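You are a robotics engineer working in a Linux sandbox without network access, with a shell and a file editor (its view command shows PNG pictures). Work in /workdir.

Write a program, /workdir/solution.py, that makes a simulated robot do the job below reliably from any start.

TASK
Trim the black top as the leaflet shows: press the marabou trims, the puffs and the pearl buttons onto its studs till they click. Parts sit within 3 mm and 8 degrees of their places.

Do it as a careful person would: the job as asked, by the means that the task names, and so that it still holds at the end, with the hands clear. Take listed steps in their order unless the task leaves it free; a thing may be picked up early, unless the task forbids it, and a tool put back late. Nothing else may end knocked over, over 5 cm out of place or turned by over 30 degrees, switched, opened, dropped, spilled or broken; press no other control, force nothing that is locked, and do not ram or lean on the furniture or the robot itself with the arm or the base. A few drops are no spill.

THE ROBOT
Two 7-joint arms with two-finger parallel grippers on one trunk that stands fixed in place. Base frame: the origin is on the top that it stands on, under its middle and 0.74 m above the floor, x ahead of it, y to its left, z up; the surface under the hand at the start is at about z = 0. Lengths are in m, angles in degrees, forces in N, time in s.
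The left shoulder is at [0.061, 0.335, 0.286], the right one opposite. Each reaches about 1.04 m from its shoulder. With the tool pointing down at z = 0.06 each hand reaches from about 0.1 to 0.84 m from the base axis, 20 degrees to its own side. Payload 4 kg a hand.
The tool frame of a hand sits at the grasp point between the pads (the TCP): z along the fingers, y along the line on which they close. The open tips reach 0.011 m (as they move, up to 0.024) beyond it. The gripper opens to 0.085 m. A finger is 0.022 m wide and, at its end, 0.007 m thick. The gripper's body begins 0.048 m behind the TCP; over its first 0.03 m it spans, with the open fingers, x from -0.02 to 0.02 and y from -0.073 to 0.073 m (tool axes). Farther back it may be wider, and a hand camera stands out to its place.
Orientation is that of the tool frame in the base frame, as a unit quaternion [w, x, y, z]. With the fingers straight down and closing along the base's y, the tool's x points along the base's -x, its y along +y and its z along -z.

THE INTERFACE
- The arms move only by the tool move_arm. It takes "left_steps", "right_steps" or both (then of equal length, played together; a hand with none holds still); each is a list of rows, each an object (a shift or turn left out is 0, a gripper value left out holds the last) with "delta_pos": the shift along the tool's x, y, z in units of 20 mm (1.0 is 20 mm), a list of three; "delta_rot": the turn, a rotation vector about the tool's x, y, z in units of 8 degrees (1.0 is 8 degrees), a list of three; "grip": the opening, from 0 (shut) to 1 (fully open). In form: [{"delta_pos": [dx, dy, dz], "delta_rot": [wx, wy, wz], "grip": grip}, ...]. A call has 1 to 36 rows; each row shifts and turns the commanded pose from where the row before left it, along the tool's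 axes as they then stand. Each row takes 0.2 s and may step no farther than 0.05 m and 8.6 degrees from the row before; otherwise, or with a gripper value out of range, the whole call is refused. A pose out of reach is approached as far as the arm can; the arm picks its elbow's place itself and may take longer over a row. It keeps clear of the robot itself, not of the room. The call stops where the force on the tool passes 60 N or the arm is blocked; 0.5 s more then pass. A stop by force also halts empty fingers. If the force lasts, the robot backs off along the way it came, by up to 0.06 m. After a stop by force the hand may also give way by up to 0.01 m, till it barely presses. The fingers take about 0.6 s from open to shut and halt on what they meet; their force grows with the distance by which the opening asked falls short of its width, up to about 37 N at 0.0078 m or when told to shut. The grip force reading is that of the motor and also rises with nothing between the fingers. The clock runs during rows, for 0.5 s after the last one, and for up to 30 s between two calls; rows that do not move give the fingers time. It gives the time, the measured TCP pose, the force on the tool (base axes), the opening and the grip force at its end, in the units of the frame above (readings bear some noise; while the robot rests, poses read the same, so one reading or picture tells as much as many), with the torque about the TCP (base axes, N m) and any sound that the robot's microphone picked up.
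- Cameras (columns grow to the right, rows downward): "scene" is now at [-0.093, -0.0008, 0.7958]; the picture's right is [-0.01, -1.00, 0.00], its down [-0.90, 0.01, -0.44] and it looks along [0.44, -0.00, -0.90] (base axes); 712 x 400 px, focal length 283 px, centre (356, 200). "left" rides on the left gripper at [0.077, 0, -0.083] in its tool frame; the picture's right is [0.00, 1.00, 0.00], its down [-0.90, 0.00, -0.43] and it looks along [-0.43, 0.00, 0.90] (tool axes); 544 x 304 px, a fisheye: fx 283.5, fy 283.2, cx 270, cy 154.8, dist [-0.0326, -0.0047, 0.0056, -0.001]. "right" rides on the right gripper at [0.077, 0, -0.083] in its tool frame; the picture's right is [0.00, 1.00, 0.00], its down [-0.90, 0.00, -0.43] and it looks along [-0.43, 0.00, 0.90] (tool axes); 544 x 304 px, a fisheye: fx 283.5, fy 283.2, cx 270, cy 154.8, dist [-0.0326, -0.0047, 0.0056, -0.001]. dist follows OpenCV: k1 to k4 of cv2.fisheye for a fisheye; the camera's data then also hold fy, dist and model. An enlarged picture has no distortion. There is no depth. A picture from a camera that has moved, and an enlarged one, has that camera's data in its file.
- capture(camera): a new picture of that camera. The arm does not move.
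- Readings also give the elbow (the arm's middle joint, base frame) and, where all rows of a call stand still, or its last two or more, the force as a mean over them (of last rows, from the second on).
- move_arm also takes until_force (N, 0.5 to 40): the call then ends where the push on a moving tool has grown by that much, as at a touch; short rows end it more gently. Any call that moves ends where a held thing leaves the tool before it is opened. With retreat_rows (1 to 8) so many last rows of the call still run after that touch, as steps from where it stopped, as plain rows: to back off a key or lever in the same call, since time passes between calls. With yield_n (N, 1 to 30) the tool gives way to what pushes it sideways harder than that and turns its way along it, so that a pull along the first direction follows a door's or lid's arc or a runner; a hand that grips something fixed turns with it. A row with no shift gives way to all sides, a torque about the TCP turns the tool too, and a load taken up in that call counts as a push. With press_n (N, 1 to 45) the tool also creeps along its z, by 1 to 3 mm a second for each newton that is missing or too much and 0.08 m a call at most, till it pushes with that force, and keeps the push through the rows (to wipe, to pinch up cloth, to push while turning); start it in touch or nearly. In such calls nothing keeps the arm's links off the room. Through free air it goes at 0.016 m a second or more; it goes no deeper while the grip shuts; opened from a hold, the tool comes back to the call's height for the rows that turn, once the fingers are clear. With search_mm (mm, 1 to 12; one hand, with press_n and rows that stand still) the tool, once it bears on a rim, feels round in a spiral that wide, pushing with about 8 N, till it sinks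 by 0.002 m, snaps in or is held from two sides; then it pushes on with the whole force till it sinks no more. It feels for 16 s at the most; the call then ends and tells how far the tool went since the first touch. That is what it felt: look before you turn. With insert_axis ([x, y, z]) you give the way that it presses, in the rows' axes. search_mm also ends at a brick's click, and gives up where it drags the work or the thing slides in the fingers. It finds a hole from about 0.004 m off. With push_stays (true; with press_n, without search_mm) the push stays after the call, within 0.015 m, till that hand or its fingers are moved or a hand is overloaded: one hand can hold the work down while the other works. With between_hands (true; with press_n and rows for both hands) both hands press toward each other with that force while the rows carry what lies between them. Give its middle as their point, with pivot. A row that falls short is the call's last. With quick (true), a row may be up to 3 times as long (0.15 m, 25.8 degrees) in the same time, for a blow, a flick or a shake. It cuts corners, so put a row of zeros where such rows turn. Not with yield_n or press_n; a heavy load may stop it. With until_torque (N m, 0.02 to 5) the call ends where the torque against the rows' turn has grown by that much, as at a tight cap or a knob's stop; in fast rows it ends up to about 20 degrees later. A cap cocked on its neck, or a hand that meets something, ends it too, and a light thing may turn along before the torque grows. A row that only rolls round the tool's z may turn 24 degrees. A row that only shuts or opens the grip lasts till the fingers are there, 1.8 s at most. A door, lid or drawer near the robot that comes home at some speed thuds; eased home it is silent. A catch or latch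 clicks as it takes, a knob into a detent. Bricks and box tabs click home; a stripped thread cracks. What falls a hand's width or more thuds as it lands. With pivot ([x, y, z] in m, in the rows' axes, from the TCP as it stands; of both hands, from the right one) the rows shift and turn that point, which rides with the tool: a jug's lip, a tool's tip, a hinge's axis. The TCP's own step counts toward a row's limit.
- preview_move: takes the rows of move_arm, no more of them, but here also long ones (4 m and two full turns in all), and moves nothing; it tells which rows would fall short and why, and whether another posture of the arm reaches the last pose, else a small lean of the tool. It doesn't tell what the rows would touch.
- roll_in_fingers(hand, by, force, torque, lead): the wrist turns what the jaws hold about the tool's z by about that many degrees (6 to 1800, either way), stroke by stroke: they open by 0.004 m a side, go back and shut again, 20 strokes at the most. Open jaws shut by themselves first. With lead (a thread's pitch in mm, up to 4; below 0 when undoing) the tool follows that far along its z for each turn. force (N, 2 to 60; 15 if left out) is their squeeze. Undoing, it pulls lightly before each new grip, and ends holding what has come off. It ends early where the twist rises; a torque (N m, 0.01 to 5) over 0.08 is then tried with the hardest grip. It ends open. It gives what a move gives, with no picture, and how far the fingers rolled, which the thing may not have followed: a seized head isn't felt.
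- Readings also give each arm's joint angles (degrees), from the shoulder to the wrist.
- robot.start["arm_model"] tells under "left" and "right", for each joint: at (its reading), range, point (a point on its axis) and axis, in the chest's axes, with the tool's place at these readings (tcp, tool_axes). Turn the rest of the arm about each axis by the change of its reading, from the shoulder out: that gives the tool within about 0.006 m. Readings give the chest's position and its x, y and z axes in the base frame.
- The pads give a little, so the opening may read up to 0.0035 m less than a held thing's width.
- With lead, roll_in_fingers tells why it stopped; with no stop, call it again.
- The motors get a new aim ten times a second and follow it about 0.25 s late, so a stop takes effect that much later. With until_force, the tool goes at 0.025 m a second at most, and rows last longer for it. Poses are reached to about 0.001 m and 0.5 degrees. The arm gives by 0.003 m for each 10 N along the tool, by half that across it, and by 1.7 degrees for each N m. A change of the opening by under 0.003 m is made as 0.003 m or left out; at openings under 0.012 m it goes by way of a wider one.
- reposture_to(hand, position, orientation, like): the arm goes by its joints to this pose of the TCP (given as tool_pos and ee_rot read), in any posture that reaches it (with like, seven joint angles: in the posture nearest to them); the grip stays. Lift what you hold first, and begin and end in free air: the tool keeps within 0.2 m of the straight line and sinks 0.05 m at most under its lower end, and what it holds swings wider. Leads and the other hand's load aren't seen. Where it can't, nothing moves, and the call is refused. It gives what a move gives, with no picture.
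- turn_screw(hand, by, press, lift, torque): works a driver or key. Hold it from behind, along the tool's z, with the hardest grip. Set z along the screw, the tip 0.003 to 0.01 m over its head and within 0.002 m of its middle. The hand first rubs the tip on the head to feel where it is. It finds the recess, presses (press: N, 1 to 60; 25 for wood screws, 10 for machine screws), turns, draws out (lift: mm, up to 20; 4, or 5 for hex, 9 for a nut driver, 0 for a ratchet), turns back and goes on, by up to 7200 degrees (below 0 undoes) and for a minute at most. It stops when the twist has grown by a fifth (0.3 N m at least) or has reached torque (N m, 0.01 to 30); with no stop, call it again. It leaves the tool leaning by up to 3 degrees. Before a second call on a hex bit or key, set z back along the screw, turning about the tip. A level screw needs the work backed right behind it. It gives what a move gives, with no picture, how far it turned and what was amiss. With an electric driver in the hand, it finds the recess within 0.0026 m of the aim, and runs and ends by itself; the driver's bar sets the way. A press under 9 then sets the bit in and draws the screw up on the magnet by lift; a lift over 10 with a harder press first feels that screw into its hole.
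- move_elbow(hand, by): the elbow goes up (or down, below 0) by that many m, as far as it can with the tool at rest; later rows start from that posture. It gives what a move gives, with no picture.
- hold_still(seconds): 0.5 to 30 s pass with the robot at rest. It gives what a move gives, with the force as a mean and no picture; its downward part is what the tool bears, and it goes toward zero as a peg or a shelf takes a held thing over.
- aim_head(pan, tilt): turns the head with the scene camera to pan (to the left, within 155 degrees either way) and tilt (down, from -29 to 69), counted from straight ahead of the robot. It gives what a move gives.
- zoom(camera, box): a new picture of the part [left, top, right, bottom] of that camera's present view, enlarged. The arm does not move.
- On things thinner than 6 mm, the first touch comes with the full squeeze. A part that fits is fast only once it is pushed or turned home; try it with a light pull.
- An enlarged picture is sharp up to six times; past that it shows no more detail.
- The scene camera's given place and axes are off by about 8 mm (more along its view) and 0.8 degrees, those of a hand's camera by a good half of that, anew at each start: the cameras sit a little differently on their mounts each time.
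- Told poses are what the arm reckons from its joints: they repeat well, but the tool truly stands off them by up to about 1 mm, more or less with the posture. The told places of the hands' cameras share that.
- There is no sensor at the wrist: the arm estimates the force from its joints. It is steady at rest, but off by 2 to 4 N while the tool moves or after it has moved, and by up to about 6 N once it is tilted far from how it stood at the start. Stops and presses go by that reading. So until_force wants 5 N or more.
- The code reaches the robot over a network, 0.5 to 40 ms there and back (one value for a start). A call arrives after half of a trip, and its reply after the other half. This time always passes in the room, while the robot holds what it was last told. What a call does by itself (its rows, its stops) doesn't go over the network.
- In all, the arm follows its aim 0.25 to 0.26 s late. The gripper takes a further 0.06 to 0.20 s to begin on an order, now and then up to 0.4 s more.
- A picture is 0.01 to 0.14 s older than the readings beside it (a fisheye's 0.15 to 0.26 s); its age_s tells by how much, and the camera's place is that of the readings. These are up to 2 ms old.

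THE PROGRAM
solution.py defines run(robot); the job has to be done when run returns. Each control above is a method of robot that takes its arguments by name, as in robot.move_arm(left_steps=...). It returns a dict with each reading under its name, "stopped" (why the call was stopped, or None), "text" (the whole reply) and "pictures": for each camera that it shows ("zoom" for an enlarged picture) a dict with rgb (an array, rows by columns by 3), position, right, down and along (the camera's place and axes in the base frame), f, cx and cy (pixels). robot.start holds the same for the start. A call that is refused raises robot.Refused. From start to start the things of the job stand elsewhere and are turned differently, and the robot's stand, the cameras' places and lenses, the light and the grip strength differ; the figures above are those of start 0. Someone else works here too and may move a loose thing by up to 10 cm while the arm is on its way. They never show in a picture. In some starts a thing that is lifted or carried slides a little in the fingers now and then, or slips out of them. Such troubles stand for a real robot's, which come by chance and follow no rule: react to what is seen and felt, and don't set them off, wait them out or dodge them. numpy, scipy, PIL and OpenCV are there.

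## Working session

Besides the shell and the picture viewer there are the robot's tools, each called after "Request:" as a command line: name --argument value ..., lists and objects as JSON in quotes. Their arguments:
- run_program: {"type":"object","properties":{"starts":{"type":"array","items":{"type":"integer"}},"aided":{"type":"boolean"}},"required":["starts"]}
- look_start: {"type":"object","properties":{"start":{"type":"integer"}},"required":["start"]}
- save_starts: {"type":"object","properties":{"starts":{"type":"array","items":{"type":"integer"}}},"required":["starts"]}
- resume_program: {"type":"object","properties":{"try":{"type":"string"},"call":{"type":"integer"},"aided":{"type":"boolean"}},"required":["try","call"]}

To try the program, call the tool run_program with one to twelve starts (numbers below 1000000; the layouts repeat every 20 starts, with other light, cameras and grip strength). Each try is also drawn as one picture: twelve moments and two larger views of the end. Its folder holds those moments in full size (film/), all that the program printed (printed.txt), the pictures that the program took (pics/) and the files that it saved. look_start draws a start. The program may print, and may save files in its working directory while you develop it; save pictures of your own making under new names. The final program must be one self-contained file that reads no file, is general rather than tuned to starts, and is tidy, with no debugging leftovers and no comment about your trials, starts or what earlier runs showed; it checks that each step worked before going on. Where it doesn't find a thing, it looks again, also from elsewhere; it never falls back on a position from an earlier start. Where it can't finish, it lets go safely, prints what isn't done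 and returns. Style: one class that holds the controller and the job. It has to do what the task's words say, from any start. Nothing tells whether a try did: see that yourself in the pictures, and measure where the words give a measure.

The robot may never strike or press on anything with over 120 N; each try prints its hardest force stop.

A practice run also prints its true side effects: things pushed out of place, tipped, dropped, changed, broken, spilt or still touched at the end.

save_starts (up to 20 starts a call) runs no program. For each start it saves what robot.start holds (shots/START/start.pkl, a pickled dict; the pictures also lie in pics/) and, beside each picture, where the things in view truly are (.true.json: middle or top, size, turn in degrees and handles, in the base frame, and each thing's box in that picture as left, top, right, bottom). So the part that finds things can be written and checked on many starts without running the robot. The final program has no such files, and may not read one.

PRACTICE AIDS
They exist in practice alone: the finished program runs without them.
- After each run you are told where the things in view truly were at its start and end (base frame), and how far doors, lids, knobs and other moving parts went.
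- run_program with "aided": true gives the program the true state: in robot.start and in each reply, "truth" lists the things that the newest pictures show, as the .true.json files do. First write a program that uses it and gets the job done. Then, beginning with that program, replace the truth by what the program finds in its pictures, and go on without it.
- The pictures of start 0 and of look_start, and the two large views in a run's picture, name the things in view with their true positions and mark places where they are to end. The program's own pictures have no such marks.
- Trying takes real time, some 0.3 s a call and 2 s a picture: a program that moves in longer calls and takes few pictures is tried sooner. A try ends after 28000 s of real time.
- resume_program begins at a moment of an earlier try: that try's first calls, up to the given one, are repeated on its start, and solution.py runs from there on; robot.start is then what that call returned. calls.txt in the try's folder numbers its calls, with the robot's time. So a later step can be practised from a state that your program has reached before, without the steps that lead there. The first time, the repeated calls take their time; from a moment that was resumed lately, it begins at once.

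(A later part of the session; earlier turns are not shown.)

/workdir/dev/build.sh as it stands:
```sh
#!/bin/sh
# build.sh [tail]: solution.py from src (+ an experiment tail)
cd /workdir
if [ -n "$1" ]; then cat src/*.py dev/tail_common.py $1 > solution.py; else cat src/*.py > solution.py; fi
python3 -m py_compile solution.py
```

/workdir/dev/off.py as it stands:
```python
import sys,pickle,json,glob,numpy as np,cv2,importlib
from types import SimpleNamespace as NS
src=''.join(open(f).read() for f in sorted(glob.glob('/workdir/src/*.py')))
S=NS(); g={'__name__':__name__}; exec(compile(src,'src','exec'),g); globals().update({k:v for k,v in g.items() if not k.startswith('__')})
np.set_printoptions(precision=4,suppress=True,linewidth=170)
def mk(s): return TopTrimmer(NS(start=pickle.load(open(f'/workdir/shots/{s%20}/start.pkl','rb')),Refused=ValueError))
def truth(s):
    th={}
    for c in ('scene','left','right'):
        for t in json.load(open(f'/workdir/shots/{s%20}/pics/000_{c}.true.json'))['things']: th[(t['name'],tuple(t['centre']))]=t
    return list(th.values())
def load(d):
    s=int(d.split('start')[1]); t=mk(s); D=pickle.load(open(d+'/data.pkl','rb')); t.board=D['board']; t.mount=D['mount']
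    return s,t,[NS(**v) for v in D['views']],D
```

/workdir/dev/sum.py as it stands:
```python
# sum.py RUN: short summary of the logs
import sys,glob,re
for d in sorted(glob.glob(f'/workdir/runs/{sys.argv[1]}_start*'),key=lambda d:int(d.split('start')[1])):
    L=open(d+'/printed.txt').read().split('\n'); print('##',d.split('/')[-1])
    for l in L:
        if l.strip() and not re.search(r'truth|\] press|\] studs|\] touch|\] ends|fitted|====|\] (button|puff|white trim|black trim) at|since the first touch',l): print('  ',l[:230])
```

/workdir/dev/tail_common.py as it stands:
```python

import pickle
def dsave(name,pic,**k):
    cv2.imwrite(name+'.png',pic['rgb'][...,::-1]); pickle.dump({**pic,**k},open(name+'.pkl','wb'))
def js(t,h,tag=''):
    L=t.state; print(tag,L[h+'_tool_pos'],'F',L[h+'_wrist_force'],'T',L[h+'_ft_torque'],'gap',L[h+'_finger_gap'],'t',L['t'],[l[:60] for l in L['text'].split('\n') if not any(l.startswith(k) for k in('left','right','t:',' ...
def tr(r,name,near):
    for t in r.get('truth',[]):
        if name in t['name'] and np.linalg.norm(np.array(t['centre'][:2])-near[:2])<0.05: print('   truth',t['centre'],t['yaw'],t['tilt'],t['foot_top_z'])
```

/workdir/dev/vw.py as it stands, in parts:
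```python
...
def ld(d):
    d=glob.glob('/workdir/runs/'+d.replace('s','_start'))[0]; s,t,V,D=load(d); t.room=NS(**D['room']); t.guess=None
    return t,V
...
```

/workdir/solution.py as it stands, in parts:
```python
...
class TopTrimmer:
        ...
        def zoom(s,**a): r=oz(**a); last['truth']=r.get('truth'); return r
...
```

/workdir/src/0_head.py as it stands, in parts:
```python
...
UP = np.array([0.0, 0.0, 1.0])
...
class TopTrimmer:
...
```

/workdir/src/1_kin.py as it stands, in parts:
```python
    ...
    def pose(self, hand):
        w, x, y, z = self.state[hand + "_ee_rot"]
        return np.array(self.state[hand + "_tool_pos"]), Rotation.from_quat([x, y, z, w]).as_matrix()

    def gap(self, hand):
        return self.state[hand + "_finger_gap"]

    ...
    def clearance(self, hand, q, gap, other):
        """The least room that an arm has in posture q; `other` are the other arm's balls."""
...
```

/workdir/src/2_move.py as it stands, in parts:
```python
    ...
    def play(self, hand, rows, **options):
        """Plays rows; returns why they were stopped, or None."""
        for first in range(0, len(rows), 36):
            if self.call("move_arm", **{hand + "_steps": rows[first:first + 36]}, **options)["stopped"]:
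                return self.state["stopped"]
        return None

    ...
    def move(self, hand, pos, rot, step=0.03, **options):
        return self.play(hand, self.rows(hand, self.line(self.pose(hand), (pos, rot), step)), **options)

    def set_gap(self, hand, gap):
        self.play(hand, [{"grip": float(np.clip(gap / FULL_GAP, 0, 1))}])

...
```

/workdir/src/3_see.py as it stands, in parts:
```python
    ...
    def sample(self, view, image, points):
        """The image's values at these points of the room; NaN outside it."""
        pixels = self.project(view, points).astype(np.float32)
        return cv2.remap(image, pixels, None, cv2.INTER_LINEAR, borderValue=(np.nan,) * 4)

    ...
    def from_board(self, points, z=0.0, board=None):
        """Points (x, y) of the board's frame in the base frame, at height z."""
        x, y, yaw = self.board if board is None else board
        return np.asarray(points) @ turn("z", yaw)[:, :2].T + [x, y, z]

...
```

```bash
cd /workdir
grep -n -B6 -A28 "#24 truth" runs/013_start3/printed.txt | cut -c1-200 | head -60; echo; grep -n -B6 -A42 "#27 truth" runs/013_start12/printed.txt | cut -c1-200 | head -80
```

```text
22-[ 136.9 s] press 15 {'yield_n': 3}: [ 0.2478 -0.0021  0.0515] F [-0.4, -2.0, 16.1] False
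23-[ 138.6 s] press 25 {'yield_n': 3}: [ 0.2479 -0.0026  0.0504] F [-1.9, -2.7, 24.8] True
24-[ 140.3 s] press 2 {'yield_n': 3}: [ 0.2478 -0.0026  0.0504] F [2.0, 3.4, 2.0] False
25-[ 142.6 s] button at [ 0.218 -0.417] to [0.204 0.    0.024] right lean 17 keep 0.02
26-      #22 truth button [0.218, -0.418, 0.007] in tool [ 3. -1. 21.] yaw -49.0 tilt 0 z [0.0, 0.013]
27-      #23 truth button [0.218, -0.419, 0.007] in tool [ 3.  0. 21.] yaw -49.0 tilt 0 z [0.0, 0.013]
28:      #24 truth button [0.179, 0.0, 0.056] in tool [ 3. -0. 22.] yaw -49.0 tilt 0 z [0.049, 0.062]
29-[ 161.2 s] ends [-1. nan] -> [-1.8  nan] gap 0.0199
30-[ 161.2 s] studs [ 7  8  9 10 14] [[-0.1, -0.7], [-0.1, -0.7], [-0.1, -0.5], [-0.2, -0.3], [1.0, -0.5]]
31-[ 165.6 s] touch off [0.3 0.8 9. ]
32-[ 167.3 s] press 15 {'yield_n': 3}: [0.2093 0.0009 0.0602] F [0.1, 1.5, 15.2] False
33-      ! move_arm 171.9 ['the right tool went since the first touch: [0.0015, 0.0014, 0.0005]', 'stopped in row 6 (right hand): the held thing left the tool; the commanded pose is now the measured o
34-[ 171.9 s] press 15 {'search_mm': 4}: [0.2108 0.0025 0.0605] F [-0.2, 1.7, 1.8] False
35-[ 173.6 s] press 25 {'yield_n': 3}: [0.2117 0.0034 0.0586] F [-0.8, -1.5, 24.9] False
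36-[ 175.4 s] press 35 {'yield_n': 3}: [0.2121 0.0035 0.0584] F [-1.5, 0.0, 33.4] False
37-[ 177.1 s] press 45 {'yield_n': 3}: [0.2128 0.0036 0.0582] F [-0.5, -0.2, 44.0] False
38-[ 178.8 s] press 45 {'yield_n': 3}: [0.2129 0.0037 0.0581] F [-1.1, 0.7, 46.2] False
39-[ 180.6 s] press 2 {'yield_n': 3}: [0.2111 0.0005 0.0603] F [1.9, 1.5, 3.1] False
40-[ 181.5 s] the button has slipped out of the fingers
41-[ 325.2 s] no loose button can be found
42-[ 325.2 s] white trim at [0.417 0.331] to [ 0.34  -0.116  0.024] left lean 0 keep 0.02
43-      #39 truth u trim [0.416, 0.33, 0.01] in tool [-0.  0. 19.] yaw -89.0 tilt 0 z [0.0, 0.019]
44-      #40 truth u trim [0.416, 0.33, 0.01] in tool [-0.  0. 19.] yaw -89.0 tilt 0 z [0.0, 0.019]
45-      #41 truth u trim [0.317, -0.116, 0.057] in tool [-0.  0. 22.] yaw -90.0 tilt 0 z [0.047, 0.067]
46-[ 346.1 s] ends [-0.6  0.6] -> [0.4 3.4] gap 0.0221
47-[ 346.1 s] studs [ 7  8  0 15] [[-0.5, 0.6], [-0.7, 0.7], [-0.3, 0.4], [-0.3, 0.7]]
48-[ 350.9 s] touch off [-0.4 -2.2  4.7]
49-[ 352.6 s] press 15 {'yield_n': 3}: [ 0.3401 -0.1167  0.0552] F [-1.4, 0.5, 15.8] False
50-      ! move_arm 369.3 ['the left tool went since the first touch: [-0.0007, -0.0002, 0.0002]']
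51-[ 369.3 s] press 15 {'search_mm': 4}: [ 0.3396 -0.1169  0.0553] F [3.5, -2.5, 6.3] False
52-[ 371.1 s] press 25 {'yield_n': 3}: [ 0.3398 -0.1172  0.0545] F [0.0, 3.6, 24.3] True
53-[ 372.8 s] press 2 {'yield_n': 3}: [ 0.3398 -0.1172  0.0545] F [2.4, -2.4, 3.3] False
54-[ 375.3 s] white trim at [0.331 0.443] to [0.34  0.001 0.024] left lean 0 keep 0.02
55-      #43 truth u trim [0.331, 0.443, 0.01] in tool [-0.  1. 19.] yaw 166.0 tilt 0 z [0.0, 0.019]
56-      #44 truth u trim [0.331, 0.444, 0.01] in tool [-1. -0. 18.] yaw 166.0 tilt 0 z [0.0, 0.019]

24-[ 147.2 s] press 35 {'yield_n': 3}: [ 0.346  -0.0011  0.0457] F [-1.9, -0.9, 34.5] True
25-      ! move_arm 148.9 ['heard: pop']
26-[ 148.9 s] press 2 {'yield_n': 3}: [ 0.3456 -0.0016  0.0458] F [2.8, 2.5, 2.8] False
27-[ 150.9 s] button at [ 0.609 -0.255] to [ 0.304 -0.001  0.024] right lean 10 keep 0.02
28-      #25 truth button [0.61, -0.255, 0.007] in tool [ 2. -1. 21.] yaw 75.0 tilt 0 z [0.0, 0.013]
29-      #26 truth button [0.61, -0.255, 0.007] in tool [ 2. -1. 21.] yaw 75.0 tilt 0 z [0.0, 0.013]
30:      #27 truth button [0.28, 0.003, 0.056] in tool [ 1. -0. 21.] yaw 74.0 tilt 0 z [0.049, 0.063]
31-[ 175.8 s] ends [-0.8  nan] -> [-6. nan] gap 0.0202
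32-[ 175.8 s] studs [ 7  8 10 14] [[0.2, -0.0], [0.2, 0.1], [0.5, 0.1], [0.6, 0.0]]
33-[ 179.5 s] touch off [ 1.5 -0.2  9.6]
34-[ 181.2 s] press 15 {'yield_n': 3}: [ 0.3083 -0.0077  0.0604] F [2.0, -1.3, 14.7] False
35-      ! move_arm 184.3 ['the right tool went since the first touch: [-0.0015, -0.0019, 0.0007]', 'stopped in row 6 (right hand): the held thing left the tool; the commanded pose is now the measured
36-[ 184.3 s] press 15 {'search_mm': 4}: [ 0.3068 -0.0096  0.061 ] F [0.8, 1.2, 2.6] False
37-[ 186.0 s] press 25 {'yield_n': 3}: [ 0.3094 -0.0083  0.0598] F [-0.1, -1.6, 25.1] False
38-[ 187.7 s] press 35 {'yield_n': 3}: [ 0.3105 -0.0083  0.0594] F [-0.4, -2.6, 35.5] False
39-[ 189.4 s] press 45 {'yield_n': 3}: [ 0.3105 -0.0077  0.0581] F [-0.4, -1.8, 43.3] False
40-[ 191.1 s] press 45 {'yield_n': 3}: [ 0.311  -0.008   0.0581] F [0.3, -2.4, 45.2] False
41-[ 192.8 s] press 2 {'yield_n': 3}: [ 0.3073 -0.011   0.06  ] F [1.9, 2.1, 1.7] False
42-[ 193.7 s] the button has slipped out of the fingers
43-[ 298.8 s] no loose button can be found
44-[ 298.8 s] white trim at [0.483 0.316] to [ 0.44  -0.118  0.024] left lean 0 keep 0.02
45-      #40 truth u trim [0.481, 0.316, 0.01] in tool [-2. -1. 19.] yaw -110.0 tilt 0 z [0.0, 0.019]
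46-      #41 truth u trim [0.48, 0.316, 0.01] in tool [-1.  0. 19.] yaw -110.0 tilt 0 z [0.0, 0.019]
47-      #42 truth u trim [0.415, -0.116, 0.057] in tool [-1.  1. 21.] yaw -90.0 tilt 1 z [0.046, 0.068]
48-[ 325.6 s] ends [-0.4  0.6] -> [-0.2  3.2] gap 0.022
49-[ 325.6 s] studs [ 8  4  0 15] [[-0.2, 0.3], [-0.9, 0.9], [0.1, 0.1], [0.0, 0.4]]
50-[ 330.2 s] touch off [0.5 0.5 5.9]
51-[ 331.9 s] press 15 {'yield_n': 3}: [ 0.4409 -0.1185  0.0547] F [-1.3, 0.6, 13.4] False
52-      ! move_arm 348.6 ['the left tool went since the first touch: [0.0, 0.0001, 0.0001]']
53-[ 348.6 s] press 15 {'search_mm': 4}: [ 0.441  -0.1185  0.0548] F [-1.1, -0.8, 7.4] False
54-[ 350.3 s] press 25 {'yield_n': 3}: [ 0.4408 -0.1192  0.0532] F [-2.5, 1.6, 23.1] True
55-[ 352.0 s] press 2 {'yield_n': 3}: [ 0.4408 -0.1192  0.0532] F [0.9, -0.7, 4.1] False
56-[ 354.4 s] white trim at [0.347 0.386] to [ 0.44  -0.001  0.024] left lean 0 keep 0.02
57-      #44 truth u trim [0.348, 0.388, 0.01] in tool [ 1. -1. 19.] yaw -173.0 tilt 0 z [0.0, 0.019]
58-      #45 truth u trim [0.348, 0.387, 0.01] in tool [ 1.  0. 19.] yaw -173.0 tilt 0 z [0.0, 0.019]
59-      #46 truth u trim [0.414, -0.002, 0.059] in tool [ 1.  1. 19.] yaw 89.0 tilt 0 z [0.049, 0.068]
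60-      #46 truth button [0.39, 0.0, 0.029] in tool [-1. 25. 49.] yaw 62.0 tilt 0 z [0.023, 0.036]
61-[ 371.6 s] ends [-0.2  0.4] -> [2.4 1.4] gap 0.022
62-[ 371.6 s] studs [10  2 15] [[-0.1, 0.5], [0.1, 0.5], [0.2, 0.9]]
63-[ 377.1 s] touch off [ 0.1 -0.1  0.7]
64-[ 378.8 s] press 15 {'yield_n': 3}: [0.4406 0.0011 0.0521] F [-2.4, 3.8, 14.9] False
65-[ 380.5 s] press 25 {'yield_n': 3}: [0.4406 0.0016 0.0511] F [-3.4, 4.7, 24.9] True
66-[ 382.2 s] press 2 {'yield_n': 3}: [0.4406 0.0016 0.0511] F [0.2, 0.5, 3.2] False
67-[ 384.8 s] white trim at [0.167 0.222] to [0.44  0.116 0.024] right lean 10 keep 0.02
68-      #48 truth u trim [0.167, 0.224, 0.01] in tool [ 3. -0. 19.] yaw -156.0 tilt 0 z [0.0, 0.019]
69-      #49 truth u trim [0.166, 0.224, 0.01] in tool [ 2. -1. 20.] yaw -156.0 tilt 0 z [0.0, 0.019]
70-      #50 truth u trim [0.416, 0.116, 0.059] in tool [ 3.  1. 20.] yaw -90.0 tilt 0 z [0.049, 0.068]
71-[ 407.4 s] ends [-1.2  0.6] -> [-1.4 -0.8] gap 0.022
72-[ 407.4 s] studs [ 5 16] [[-0.1, -0.3], [0.0, -0.8]]
```

```bash
cd /workdir; cat > dev/aid_5.py <<'E'
def run(robot):
    h='right'; s=robot.start; print(s['t'],s[h+'_tool_pos'],s[h+'_finger_gap'],s[h+'_wrist_force'])
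    robot.hold_still(seconds=0.5)
    r=robot.zoom(camera=h,box=[170,100,370,300]); p=np.array(s[h+'_tool_pos'])
    for x in r['truth']:
        if np.linalg.norm(np.array(x['centre'])-p)<0.07: print(x['name'],x['centre'],x['yaw'],x['tilt'],x['foot_top_z'])
    cv2.imwrite('a.png',r['pictures']['zoom']['rgb'][...,::-1])
E
sh dev/build.sh dev/aid_5.py; grep -n -E " (16[1-7])\.[0-9] s" runs/013_start3/calls.txt; echo; grep -n -E " (14[0-9]|17[5-9]|18[01])\.[0-9] s" runs/013_start12/calls.txt; sed -n 14,26p runs/013_start12/printed.txt | cut -c1-200
```

```text
90:90 161.2 s hold_still
91:91 161.3 s zoom
92:92 162.1 s move_arm
93:93 163.6 s move_arm
94:94 164.4 s move_arm
95:95 165.6 s move_arm
96:96 167.3 s move_arm

82:82 140.0 s move_arm
83:83 142.1 s move_arm
84:84 143.8 s move_arm
85:85 145.5 s move_arm
86:86 147.2 s move_arm
87:87 148.9 s move_arm
88:88 149.8 s move_arm
104:104 175.8 s hold_still
105:105 175.8 s zoom
106:106 176.6 s move_arm
107:107 178.1 s move_arm
108:108 178.8 s move_arm
109:109 179.5 s move_arm
110:110 181.2 s move_arm
[ 119.6 s] the button isn't between the fingers
[ 121.8 s] button at [ 0.353 -0.371] to [ 0.347 -0.001  0.024] right lean 0 keep 0.02
      #21 truth button [0.353, -0.371, 0.007] in tool [ 2. -0. 19.] yaw 102.0 tilt 0 z [0.0, 0.013]
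      #22 truth button [0.353, -0.372, 0.007] in tool [ 1.  1. 19.] yaw 102.0 tilt 0 z [0.0, 0.013]
      #23 truth button [0.325, 0.001, 0.057] in tool [ 2. -0. 19.] yaw 102.0 tilt 0 z [0.05, 0.063]
[ 137.0 s] ends [0.2 0.6] -> [-0.8 -0.2] gap 0.0202
[ 137.0 s] studs [ 7  9 10 13  2  3] [[-0.7, -0.3], [-0.2, 0.0], [-0.2, 0.1], [-0.3, -0.4], [-0.1, -0.7], [0.0, -0.3]]
[ 142.1 s] touch off [-0.4 -0.3 -0.5]
[ 143.8 s] press 15 {'yield_n': 3}: [ 0.3465 -0.0009  0.049 ] F [-2.3, -0.7, 15.7] False
[ 145.5 s] press 25 {'yield_n': 3}: [ 0.3461 -0.001   0.0487] F [-2.0, 0.4, 24.7] False
[ 147.2 s] press 35 {'yield_n': 3}: [ 0.346  -0.0011  0.0457] F [-1.9, -0.9, 34.5] True
      ! move_arm 148.9 ['heard: pop']
[ 148.9 s] press 2 {'yield_n': 3}: [ 0.3456 -0.0016  0.0458] F [2.8, 2.5, 2.8] False
```

Request:
resume_program --try "013_start3" --call 95 --aided true

```text
start 3: the program ran to its end; ended at 167 s after 2 calls; force stops 0; side effects: trim button is still touched; picture: runs/014_start3/film.png
truly, at the start (base frame, m): marabou trim middle [0.331, 0.443, 0.01], turned 166.0 degrees; marabou trim middle [0.416, 0.33, 0.01], turned -89.0 degrees; marabou trim middle [0.049, 0.205, 0.01], turned -31.0 degrees; marabou trim middle [0.167, -0.313, 0.01], turned 48.0 degrees; marabou trim middle [0.346, -0.343, 0.01], turned -99.0 degrees; marabou trim middle [0.549, -0.355, 0.01], turned -59.0 degrees; marabou puff middle [0.217, 0.302, 0.014], turned -25.0 degrees; marabou puff middle [0.473, 0.277, 0.014], turned -137.0 degrees; pearl button middle [0.297, -0.358, 0.007], turned -170.0 degrees; pearl button middle [0.451, -0.343, 0.007], turned -84.0 degrees; pearl button middle [0.218, -0.418, 0.007], turned -49.0 degrees; trimming leaflet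 middle [0.539, 0.004, 0.133], turned -91.0 degrees
truly, at the end (base frame, m): marabou trim middle [0.331, 0.443, 0.01], turned 166.0 degrees; marabou trim middle [0.416, 0.33, 0.01], turned -89.0 degrees; marabou trim middle [0.049, 0.205, 0.01], turned -31.0 degrees; marabou trim middle [0.167, -0.313, 0.01], turned 48.0 degrees; marabou trim middle [0.346, -0.343, 0.01], turned -99.0 degrees; marabou trim middle [0.549, -0.355, 0.01], turned -59.0 degrees; marabou puff middle [0.217, 0.302, 0.014], turned -25.0 degrees; marabou puff middle [0.473, 0.277, 0.014], turned -137.0 degrees; pearl button middle [0.247, 0.0, 0.029], turned -170.0 degrees; pearl button middle [0.29, 0.0, 0.029], turned -85.0 degrees; pearl button middle [0.204, 0.0, 0.03], turned -45.0 degrees; trimming leaflet middle [0.539, 0.004, 0.133], turned -91.0 degrees
165.6 [0.2087, 0.0008, 0.0608] 0.0 [0.4, 0.8, 0.3]
pearl button [0.247, 0.0, 0.029] -170.0 0 [0.023, 0.036]
pearl button [0.204, 0.0, 0.03] -45.0 0 [0.024, 0.037]
```

Request:
resume_program --try "013_start12" --call 109 --aided true

```text
start 12: the program ran to its end; ended at 180 s after 2 calls; force stops 0; side effects: trim button is still touched; picture: runs/015_start12/film.png
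truly, at the start (base frame, m): marabou trim middle [0.348, 0.388, 0.01], turned -173.0 degrees; marabou trim middle [0.481, 0.316, 0.01], turned -110.0 degrees; marabou trim middle [0.167, 0.224, 0.01], turned -156.0 degrees; marabou trim middle [0.6, -0.461, 0.01], turned -47.0 degrees; marabou trim middle [0.402, -0.276, 0.01], turned -145.0 degrees; marabou trim middle [0.256, -0.301, 0.01], turned -114.0 degrees; marabou puff middle [0.683, 0.26, 0.014], turned -87.0 degrees; marabou puff middle [0.402, 0.282, 0.014], turned -156.0 degrees; pearl button middle [0.574, -0.324, 0.007], turned 61.0 degrees; pearl button middle [0.61, -0.255, 0.007], turned 75.0 degrees; pearl button middle [0.408, -0.348, 0.007], turned 99.0 degrees; trimming leaflet middle [0.643, 0.004, 0.133], turned -92.0 degrees
truly, at the end (base frame, m): marabou trim middle [0.348, 0.388, 0.01], turned -173.0 degrees; marabou trim middle [0.481, 0.316, 0.01], turned -110.0 degrees; marabou trim middle [0.167, 0.224, 0.01], turned -156.0 degrees; marabou trim middle [0.6, -0.461, 0.01], turned -47.0 degrees; marabou trim middle [0.402, -0.276, 0.01], turned -145.0 degrees; marabou trim middle [0.256, -0.301, 0.01], turned -114.0 degrees; marabou puff middle [0.683, 0.26, 0.014], turned -87.0 degrees; marabou puff middle [0.402, 0.282, 0.014], turned -156.0 degrees; pearl button middle [0.39, 0.0, 0.029], turned 62.0 degrees; pearl button middle [0.309, -0.006, 0.03], turned 70.0 degrees; pearl button middle [0.347, 0.0, 0.029], turned 106.0 degrees; trimming leaflet middle [0.643, 0.004, 0.133], turned -92.0 degrees
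179.5 [0.3075, -0.0081, 0.0607] 0.0 [1.9, -0.5, 6.4]
pearl button [0.309, -0.006, 0.03] 70.0 18 [0.02, 0.041]
pearl button [0.347, 0.0, 0.029] 106.0 0 [0.023, 0.036]
```

Request:
resume_program --try "013_start12" --call 86 --aided true

```text
start 12: the program ran to its end; ended at 148 s after 2 calls; force stops 0; side effects: trim button is still touched; picture: runs/016_start12/film.png
truly, at the start (base frame, m): marabou trim middle [0.348, 0.388, 0.01], turned -173.0 degrees; marabou trim middle [0.481, 0.316, 0.01], turned -110.0 degrees; marabou trim middle [0.167, 0.224, 0.01], turned -156.0 degrees; marabou trim middle [0.6, -0.461, 0.01], turned -47.0 degrees; marabou trim middle [0.402, -0.276, 0.01], turned -145.0 degrees; marabou trim middle [0.256, -0.301, 0.01], turned -114.0 degrees; marabou puff middle [0.683, 0.26, 0.014], turned -87.0 degrees; marabou puff middle [0.402, 0.282, 0.014], turned -156.0 degrees; pearl button middle [0.574, -0.324, 0.007], turned 61.0 degrees; pearl button middle [0.61, -0.255, 0.007], turned 75.0 degrees; pearl button middle [0.408, -0.348, 0.007], turned 99.0 degrees; trimming leaflet middle [0.643, 0.004, 0.133], turned -92.0 degrees
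truly, at the end (base frame, m): marabou trim middle [0.348, 0.388, 0.01], turned -173.0 degrees; marabou trim middle [0.481, 0.316, 0.01], turned -110.0 degrees; marabou trim middle [0.167, 0.224, 0.01], turned -156.0 degrees; marabou trim middle [0.6, -0.461, 0.01], turned -47.0 degrees; marabou trim middle [0.402, -0.276, 0.01], turned -145.0 degrees; marabou trim middle [0.256, -0.301, 0.01], turned -114.0 degrees; marabou puff middle [0.683, 0.26, 0.014], turned -87.0 degrees; marabou puff middle [0.402, 0.282, 0.014], turned -156.0 degrees; pearl button middle [0.39, 0.0, 0.029], turned 62.0 degrees; pearl button middle [0.61, -0.255, 0.007], turned 75.0 degrees; pearl button middle [0.347, 0.0, 0.029], turned 105.0 degrees; trimming leaflet middle [0.643, 0.004, 0.133], turned -92.0 degrees
147.2 [0.346, -0.001, 0.0456] 0.0194 [-1.9, -0.9, 34.5]
pearl button [0.39, 0.0, 0.029] 62.0 0 [0.023, 0.036]
pearl button [0.347, 0.0, 0.029] 105.0 0 [0.023, 0.036]
```

```bash
cd /workdir; cat > dev/aid_5.py <<'E'
def run(robot):
    t=TopTrimmer.__new__(TopTrimmer); t.robot=robot; t.state=robot.start; h='right'; np.set_printoptions(precision=4,suppress=True)
    p0,R=t.pose(h); down=(R.T@-UP).tolist()
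    def s(tag,pic=False):
        print(tag,t.pose(h)[0],t.gap(h),t.state[h+'_wrist_force'],t.state['t'],[l for l in t.state['text'].split('\n') if l.startswith('heard')],(t.state['stopped'] or '')[:80])
        if pic:
            r=robot.zoom(camera=h,box=[170,100,370,300])
            for x in r['truth']:
                if np.linalg.norm(np.array(x['centre'])-p0)<0.03: print('   ',x['name'],x['centre'],x['yaw'],x['tilt'],x['foot_top_z'])
    s('start',1)
    t.play(h,[{}]*6,press_n=2,insert_axis=down,yield_n=3); s('press2',1)
    t.set_gap(h,0.028); s('open',1)
    t.move(h,p0+UP*.03,R); s('up',1)
    t.set_gap(h,0); t.move(h,p0+UP*.01,R,0.001,until_force=5); s('touch',1)
    for f in (15,25,35,45):
        t.play(h,[{}]*6,press_n=f,insert_axis=down,yield_n=3); s(f'press {f}',1)
    t.move(h,p0+UP*.04,R); s('up',1)
E
sh dev/build.sh dev/aid_5.py
```

```text
(no output)
```

Request:
resume_program --try "013_start12" --call 86 --aided true

```text
start 12: the program ran to its end; ended at 164 s after 20 calls; force stops 0; side effects: none; picture: runs/017_start12/film.png
truly, at the start (base frame, m): marabou trim middle [0.348, 0.388, 0.01], turned -173.0 degrees; marabou trim middle [0.481, 0.316, 0.01], turned -110.0 degrees; marabou trim middle [0.167, 0.224, 0.01], turned -156.0 degrees; marabou trim middle [0.6, -0.461, 0.01], turned -47.0 degrees; marabou trim middle [0.402, -0.276, 0.01], turned -145.0 degrees; marabou trim middle [0.256, -0.301, 0.01], turned -114.0 degrees; marabou puff middle [0.683, 0.26, 0.014], turned -87.0 degrees; marabou puff middle [0.402, 0.282, 0.014], turned -156.0 degrees; pearl button middle [0.574, -0.324, 0.007], turned 61.0 degrees; pearl button middle [0.61, -0.255, 0.007], turned 75.0 degrees; pearl button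 middle [0.408, -0.348, 0.007], turned 99.0 degrees; trimming leaflet middle [0.643, 0.004, 0.133], turned -92.0 degrees
truly, at the end (base frame, m): marabou trim middle [0.348, 0.388, 0.01], turned -173.0 degrees; marabou trim middle [0.481, 0.316, 0.01], turned -110.0 degrees; marabou trim middle [0.167, 0.224, 0.01], turned -156.0 degrees; marabou trim middle [0.6, -0.461, 0.01], turned -47.0 degrees; marabou trim middle [0.402, -0.276, 0.01], turned -145.0 degrees; marabou trim middle [0.256, -0.301, 0.01], turned -114.0 degrees; marabou puff middle [0.683, 0.26, 0.014], turned -87.0 degrees; marabou puff middle [0.402, 0.282, 0.014], turned -156.0 degrees; pearl button middle [0.39, 0.0, 0.029], turned 62.0 degrees; pearl button middle [0.61, -0.255, 0.007], turned 75.0 degrees; pearl button middle [0.347, 0.0, 0.029], turned 106.0 degrees; trimming leaflet middle [0.643, 0.004, 0.133], turned -92.0 degrees
start [ 0.346  -0.001   0.0456] 0.0194 [-1.9, -0.9, 34.5] 147.2 ['heard: snap'] 
    pearl button [0.347, 0.0, 0.029] 105.0 0 [0.023, 0.036]
press2 [ 0.3456 -0.0017  0.0457] 0.0194 [3.4, 2.5, 2.4] 148.9 ['heard: pop'] 
    pearl button [0.347, 0.0, 0.029] 106.0 0 [0.023, 0.036]
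open [ 0.3439 -0.0025  0.0451] 0.0284 [1.4, 0.8, 3.5] 149.8 ['heard: snap'] 
    pearl button [0.347, 0.0, 0.029] 106.0 0 [0.023, 0.036]
up [ 0.3465 -0.0012  0.0749] 0.0284 [0.3, 1.0, -0.6] 150.7 [] 
    pearl button [0.347, 0.0, 0.029] 106.0 0 [0.023, 0.036]
touch [ 0.3462 -0.0011  0.0591] 0.0 [2.1, 1.9, 3.0] 155.9 [] stopped in row 18 (right hand): the force on the tool changed by as much as was 
    pearl button [0.347, 0.0, 0.029] 106.0 0 [0.023, 0.036]
press 15 [ 0.3461 -0.0012  0.0588] 0.0 [1.1, 0.6, 12.7] 157.7 [] 
    pearl button [0.347, 0.0, 0.029] 106.0 0 [0.023, 0.036]
press 25 [ 0.346  -0.0013  0.0586] 0.0 [0.3, -0.7, 24.8] 159.4 [] 
    pearl button [0.347, 0.0, 0.029] 106.0 0 [0.023, 0.036]
press 35 [ 0.3462 -0.0016  0.0586] 0.0 [0.2, 0.1, 34.1] 161.1 [] 
    pearl button [0.347, 0.0, 0.029] 106.0 0 [0.023, 0.036]
press 45 [ 0.3461 -0.0017  0.0585] 0.0 [-0.9, -1.7, 45.9] 162.8 [] 
    pearl button [0.347, 0.0, 0.029] 106.0 0 [0.023, 0.036]
up [ 0.3419 -0.0059  0.0636] 0.0 [1.2, 0.9, 0.2] 163.5 [] 
    pearl button [0.347, 0.0, 0.029] 106.0 0 [0.023, 0.036]
```

```bash
cd /workdir
python3 dev/sum.py 013 | grep -v "in the way\|goes back" | cut -c1-170 | head -60; cd dev; python3 - <<'E'
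import pickle,numpy as np
for s,lo,hi in ((12,52,70),(14,40,60),(11,60,100)):
    d=pickle.load(open(f'../runs/013_start{s}/data.pkl','rb'))
    print(s,[(i,v['camera'][0],round(v['t'])) for i,v in enumerate(d['views']) if lo<=i<=hi])
E
```

```text
## 013_start0
   All parts have clicked onto their studs.
## 013_start1
   Not done: white trim, puff, puff.
## 013_start3
   [ 181.5 s] the button has slipped out of the fingers
   [ 325.2 s] no loose button can be found
         ! move_arm 579.5 ['stopped in row 10 (left hand): the held thing left the tool; the commanded pose is now the measured one']
   [ 579.5 s] carry stopped: stopped in row 10 (left hand): the held thing left the tool; the commanded pose is now the measured one
   [ 579.5 s] the black trim has slipped out of the fingers
   Not done: button.
## 013_start7
   All parts have clicked onto their studs.
## 013_start9
   All parts have clicked onto their studs.
## 013_start11
   [ 223.5 s] the white trim isn't between the fingers
   [ 381.0 s] the fingers didn't get the black trim
   [ 395.4 s] the fingers didn't get the black trim
   [ 409.5 s] the fingers didn't get the black trim
   [ 424.5 s] the fingers didn't get the black trim
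   [ 428.1 s] no black trim can be reached
         ! move_arm 451.9 ['stopped in row 13 (right hand): the held thing left the tool; the commanded pose is now the measured one']
   [ 451.9 s] carry stopped: stopped in row 13 (right hand): the held thing left the tool; the commanded pose is now the measured one
   [ 451.9 s] the puff has slipped out of the fingers
   [ 610.1 s] no loose puff can be found
   Not done: black trim, puff.
## 013_start12
   [ 119.6 s] the button isn't between the fingers
         ! move_arm 148.9 ['heard: pop']
   [ 193.7 s] the button has slipped out of the fingers
   [ 298.8 s] no loose button can be found
         ! move_arm 475.1 ['stopped in row 26 (right hand): the held thing left the tool; the commanded pose is now the measured one']
   [ 475.1 s] carry stopped: stopped in row 26 (right hand): the held thing left the tool; the commanded pose is now the measured one
   [ 475.1 s] the black trim has slipped out of the fingers
   Not done: button, black trim.
## 013_start14
   [ 131.1 s] the button isn't between the fingers
         ! move_arm 319.8 ['stopped in row 15 (right hand): the held thing left the tool; the commanded pose is now the measured one']
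   [ 319.8 s] carry stopped: stopped in row 15 (right hand): the held thing left the tool; the commanded pose is now the measured one
   [ 319.8 s] the black trim has slipped out of the fingers
   Traceback (most recent call last):
     File "solution.py", line 1206, in run
       try: t.work()
            ~~~~~~^^
     File "solution.py", line 1172, in work
       if self.fill(place):
          ~~~~~~~~~^^^^^^^
     File "solution.py", line 1153, in fill
       self.search(place.kind)
       ~~~~~~~~~~~^^^^^^^^^^^^
     File "solution.py", line 803, in search
       view = self.peer_at(cells[choice])
     File "solution.py", line 789, in peer_at
       self.park(self.other(hand))
       ~~~~~~~~~^^^^^^^^^^^^^^^^^^
12 [(52, 'r', 430), (53, 'r', 432), (54, 'r', 438), (55, 'r', 463), (56, 'r', 467), (57, 'r', 469), (58, 'r', 478), (59, 'l', 490), (60, 'l', 494), (61, 'l', 496), (62, 'l', 501), (63, 'l', 506), (64, 'l', 522), (65, 'l', 527), (66, 'l', 529), (67, 'l', 533), (68, 'l', 538), (69, 'l', 554), (70, 'l', 558)]
14 [(40, 'r', 310), (41, 'r', 314), (42, 'r', 316), (43, 'r', 323), (44, 'r', 331), (45, 'r', 335), (46, 'r', 337), (47, 'r', 344), (48, 'r', 362), (49, 'r', 366), (50, 'r', 368), (51, 'r', 378), (52, 'r', 383), (53, 'r', 385), (54, 'r', 390), (55, 's', 410), (56, 's', 410), (57, 'l', 417), (58, 'l', 426), (59, 'r', 441), (60, 'r', 452)]
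11 [(60, 'r', 442), (61, 'r', 446), (62, 'r', 449), (63, 'r', 455), (64, 'r', 467), (65, 'r', 471), (66, 'r', 474), (67, 'l', 499), (68, 'l', 503), (69, 'l', 506), (70, 'l', 511), (71, 's', 529), (72, 's', 529), (73, 'r', 536), (74, 'l', 552), (75, 'r', 570), (76, 'r', 580), (77, 'r', 590), (78, 'r', 599), (79, 'l', 606), (80, 'l', 610)]
```

```bash
cd /workdir/dev; cat > t8.py <<'E'
from vw import *
ims=[]
for d,i in (('013s12',58),('013s14',43),('013s14',56),('013s12',62),('013s11',63),('013s14',47)):
    t,V=ld(d); v=V[i]; im=v.rgb.astype('f4')
    if v.camera=='scene':
        xs,ys=np.arange(.2,-.2,-.0008),np.arange(.22,-.22,-.0008)
        im=t.sample(v,im,t.from_board(np.stack(np.meshgrid(xs,ys,indexing='ij'),-1),.03))
    im=np.nan_to_num(im); im=np.clip((np.log(im+4)-np.log(10))/(np.log(120)-np.log(10)),0,1)*255
    o=np.zeros((544,550,3),'u1'); o[:im.shape[0],:im.shape[1]]=im[:544,:550,::-1]; ims.append(o)
    print(d,i,[(x['name'],x['centre'],x['yaw'],x['tilt']) for x in v.truth if x['centre'][2]>.02 and x['centre'][2]<.1 and 'butt' not in x['name']])
cv2.imwrite('../v/a.png',np.vstack([np.hstack(ims[:3]),np.hstack(ims[3:])]))
E
python3 t8.py
```

```text
013s12 58 [('marabou trim', [0.44, 0.0, 0.032], 90.0, 0), ('marabou trim', [0.44, -0.117, 0.032], -90.0, 0), ('marabou trim', [0.44, 0.117, 0.032], -90.0, 0), ('marabou trim', [0.238, -0.004, 0.031], 88.0, 15), ('marabou trim', [0.257, 0.117, 0.032], -90.0, 0)]
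013s14 43 [('marabou trim', [0.39, 0.167, 0.032], 90.0, 0), ('marabou trim', [0.39, 0.05, 0.032], -90.0, 0), ('marabou trim', [0.39, -0.067, 0.032], -90.0, 0), ('marabou trim', [0.297, -0.063, 0.039], 40.0, 11)]
013s14 56 [('marabou trim', [0.39, 0.167, 0.032], 90.0, 0), ('marabou trim', [0.39, 0.05, 0.032], -90.0, 0), ('marabou trim', [0.39, -0.067, 0.032], -90.0, 0), ('marabou trim', [0.207, 0.05, 0.032], -90.0, 0), ('marabou trim', [0.255, -0.013, 0.032], 53.0, 135), ('marabou trim', [0.207, 0.167, 0.032], 90.0, 0)]
013s12 62 [('marabou trim', [0.44, 0.0, 0.032], 90.0, 0), ('marabou trim', [0.44, -0.117, 0.032], -90.0, 0), ('marabou trim', [0.44, 0.117, 0.032], -90.0, 0), ('marabou trim', [0.238, -0.004, 0.031], 88.0, 15), ('marabou trim', [0.257, 0.117, 0.032], -90.0, 0), ('marabou trim', [0.233, 0.0, 0.062], -90.0, 0)]
013s11 63 [('marabou trim', [0.44, 0.117, 0.032], -90.0, 0), ('marabou trim', [0.44, 0.0, 0.032], 90.0, 0), ('marabou trim', [0.44, -0.117, 0.032], 90.0, 0), ('marabou trim', [0.257, 0.0, 0.032], -90.0, 0), ('marabou trim', [0.257, 0.117, 0.032], -90.0, 0), ('marabou puff', [0.327, 0.142, 0.036], 160.0, 180)]
013s14 47 [('marabou trim', [0.39, 0.167, 0.032], 90.0, 0), ('marabou trim', [0.39, 0.05, 0.032], -90.0, 0), ('marabou trim', [0.39, -0.067, 0.032], -90.0, 0), ('marabou trim', [0.255, -0.013, 0.032], 53.0, 135), ('marabou trim', [0.182, 0.166, 0.058], 90.0, 1)]
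```

View /workdir/v/a.png

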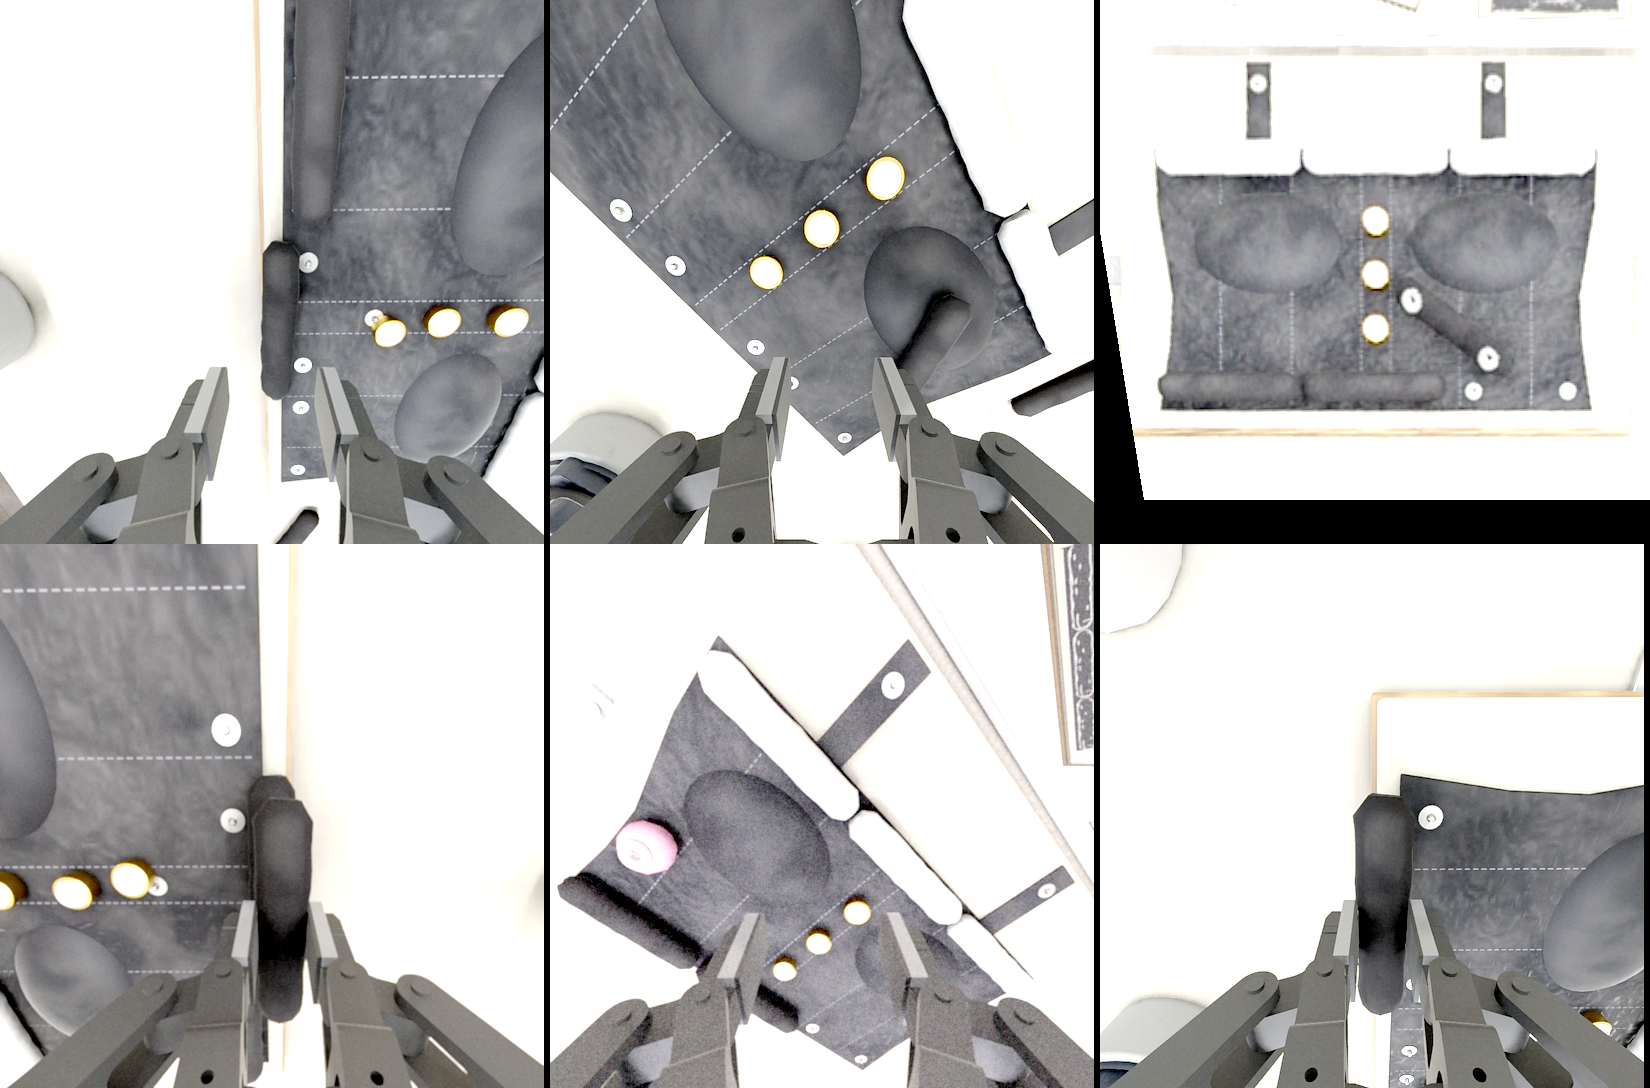

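```bash
cd /workdir
cd dev; python3 - <<'E'
import pickle,numpy as np
d=pickle.load(open(f'../runs/013_start14/data.pkl','rb'))
for x in d['views'][56]['truth'][3:]: print(x)
for i in range(42,60):
    print(i,d['views'][i]['t'],[(x['centre'],x['yaw'],x['tilt']) for x in d['views'][i]['truth'] if 'trim' in x['name'][-4:] and .23<x['centre'][0]<.33 and abs(x['centre'][1])<.1])
d=pickle.load(open(f'../runs/013_start11/data.pkl','rb'))
for x in d['views'][63]['truth']:
    if 'puff' in x['name']: print(x)
im=d['views'][63]['rgb'][250:360,40:150]
import cv2
cv2.imwrite('../v/a.png',cv2.resize(im[...,::-1],None,fx=5,fy=5,interpolation=cv2.INTER_CUBIC))
E
```

```text
{'name': 'marabou trim', 'centre': [0.207, 0.05, 0.032], 'size': [0.112, 0.022, 0.019], 'yaw': -90.0, 'tilt': 0, 'foot_top_z': [0.023, 0.042]}
{'name': 'marabou trim', 'centre': [0.255, -0.013, 0.032], 'size': [0.112, 0.022, 0.019], 'yaw': 53.0, 'tilt': 135, 'foot_top_z': [0.017, 0.046]}
{'name': 'marabou trim', 'centre': [0.207, 0.167, 0.032], 'size': [0.112, 0.022, 0.019], 'yaw': 90.0, 'tilt': 0, 'foot_top_z': [0.023, 0.042]}
{'name': 'marabou puff', 'centre': [0.173, 0.339, 0.014], 'size': [0.035, 0.035, 0.028], 'yaw': 81.0, 'tilt': 0, 'foot_top_z': [0.0, 0.028]}
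{'name': 'marabou puff', 'centre': [0.558, 0.315, 0.014], 'size': [0.035, 0.035, 0.028], 'yaw': -166.0, 'tilt': 0, 'foot_top_z': [0.0, 0.028]}
{'name': 'pearl button', 'centre': [0.34, 0.05, 0.029], 'size': [0.02, 0.02, 0.013], 'yaw': -44.0, 'tilt': 0, 'foot_top_z': [0.023, 0.036]}
{'name': 'pearl button', 'centre': [0.254, 0.05, 0.029], 'size': [0.02, 0.02, 0.013], 'yaw': -18.0, 'tilt': 0, 'foot_top_z': [0.023, 0.036]}
{'name': 'pearl button', 'centre': [0.297, 0.05, 0.029], 'size': [0.02, 0.02, 0.013], 'yaw': 52.0, 'tilt': 0, 'foot_top_z': [0.023, 0.036]}
42 316.5 []
43 322.8 [([0.297, -0.063, 0.039], 40.0, 11)]
44 330.7 [([0.297, -0.063, 0.039], 40.0, 11)]
45 335.0 [([0.297, -0.063, 0.039], 40.0, 11)]
46 337.0 [([0.297, -0.063, 0.039], 40.0, 11)]
47 344.2 [([0.255, -0.013, 0.032], 53.0, 135)]
48 361.5 [([0.255, -0.013, 0.032], 53.0, 135)]
49 365.8 [([0.255, -0.013, 0.032], 53.0, 135)]
50 367.8 [([0.255, -0.013, 0.032], 53.0, 135)]
51 378.4 [([0.255, -0.013, 0.032], 53.0, 135)]
52 382.7 [([0.255, -0.013, 0.032], 53.0, 135)]
53 384.9 [([0.255, -0.013, 0.032], 53.0, 135)]
54 389.8 [([0.255, -0.013, 0.032], 53.0, 135)]
55 409.6 [([0.255, -0.013, 0.032], 53.0, 135)]
56 409.6 [([0.255, -0.013, 0.032], 53.0, 135)]
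57 416.6 [([0.255, -0.013, 0.032], 53.0, 135)]
58 426.0 [([0.255, -0.013, 0.032], 53.0, 135)]
59 440.7 [([0.255, -0.013, 0.032], 53.0, 135)]
{'name': 'marabou puff', 'centre': [0.327, 0.142, 0.036], 'size': [0.035, 0.035, 0.028], 'yaw': 160.0, 'tilt': 180, 'foot_top_z': [0.022, 0.05]}
{'name': 'marabou puff', 'centre': [0.155, 0.266, 0.014], 'size': [0.035, 0.035, 0.028], 'yaw': 31.0, 'tilt': 0, 'foot_top_z': [0.0, 0.028]}
```

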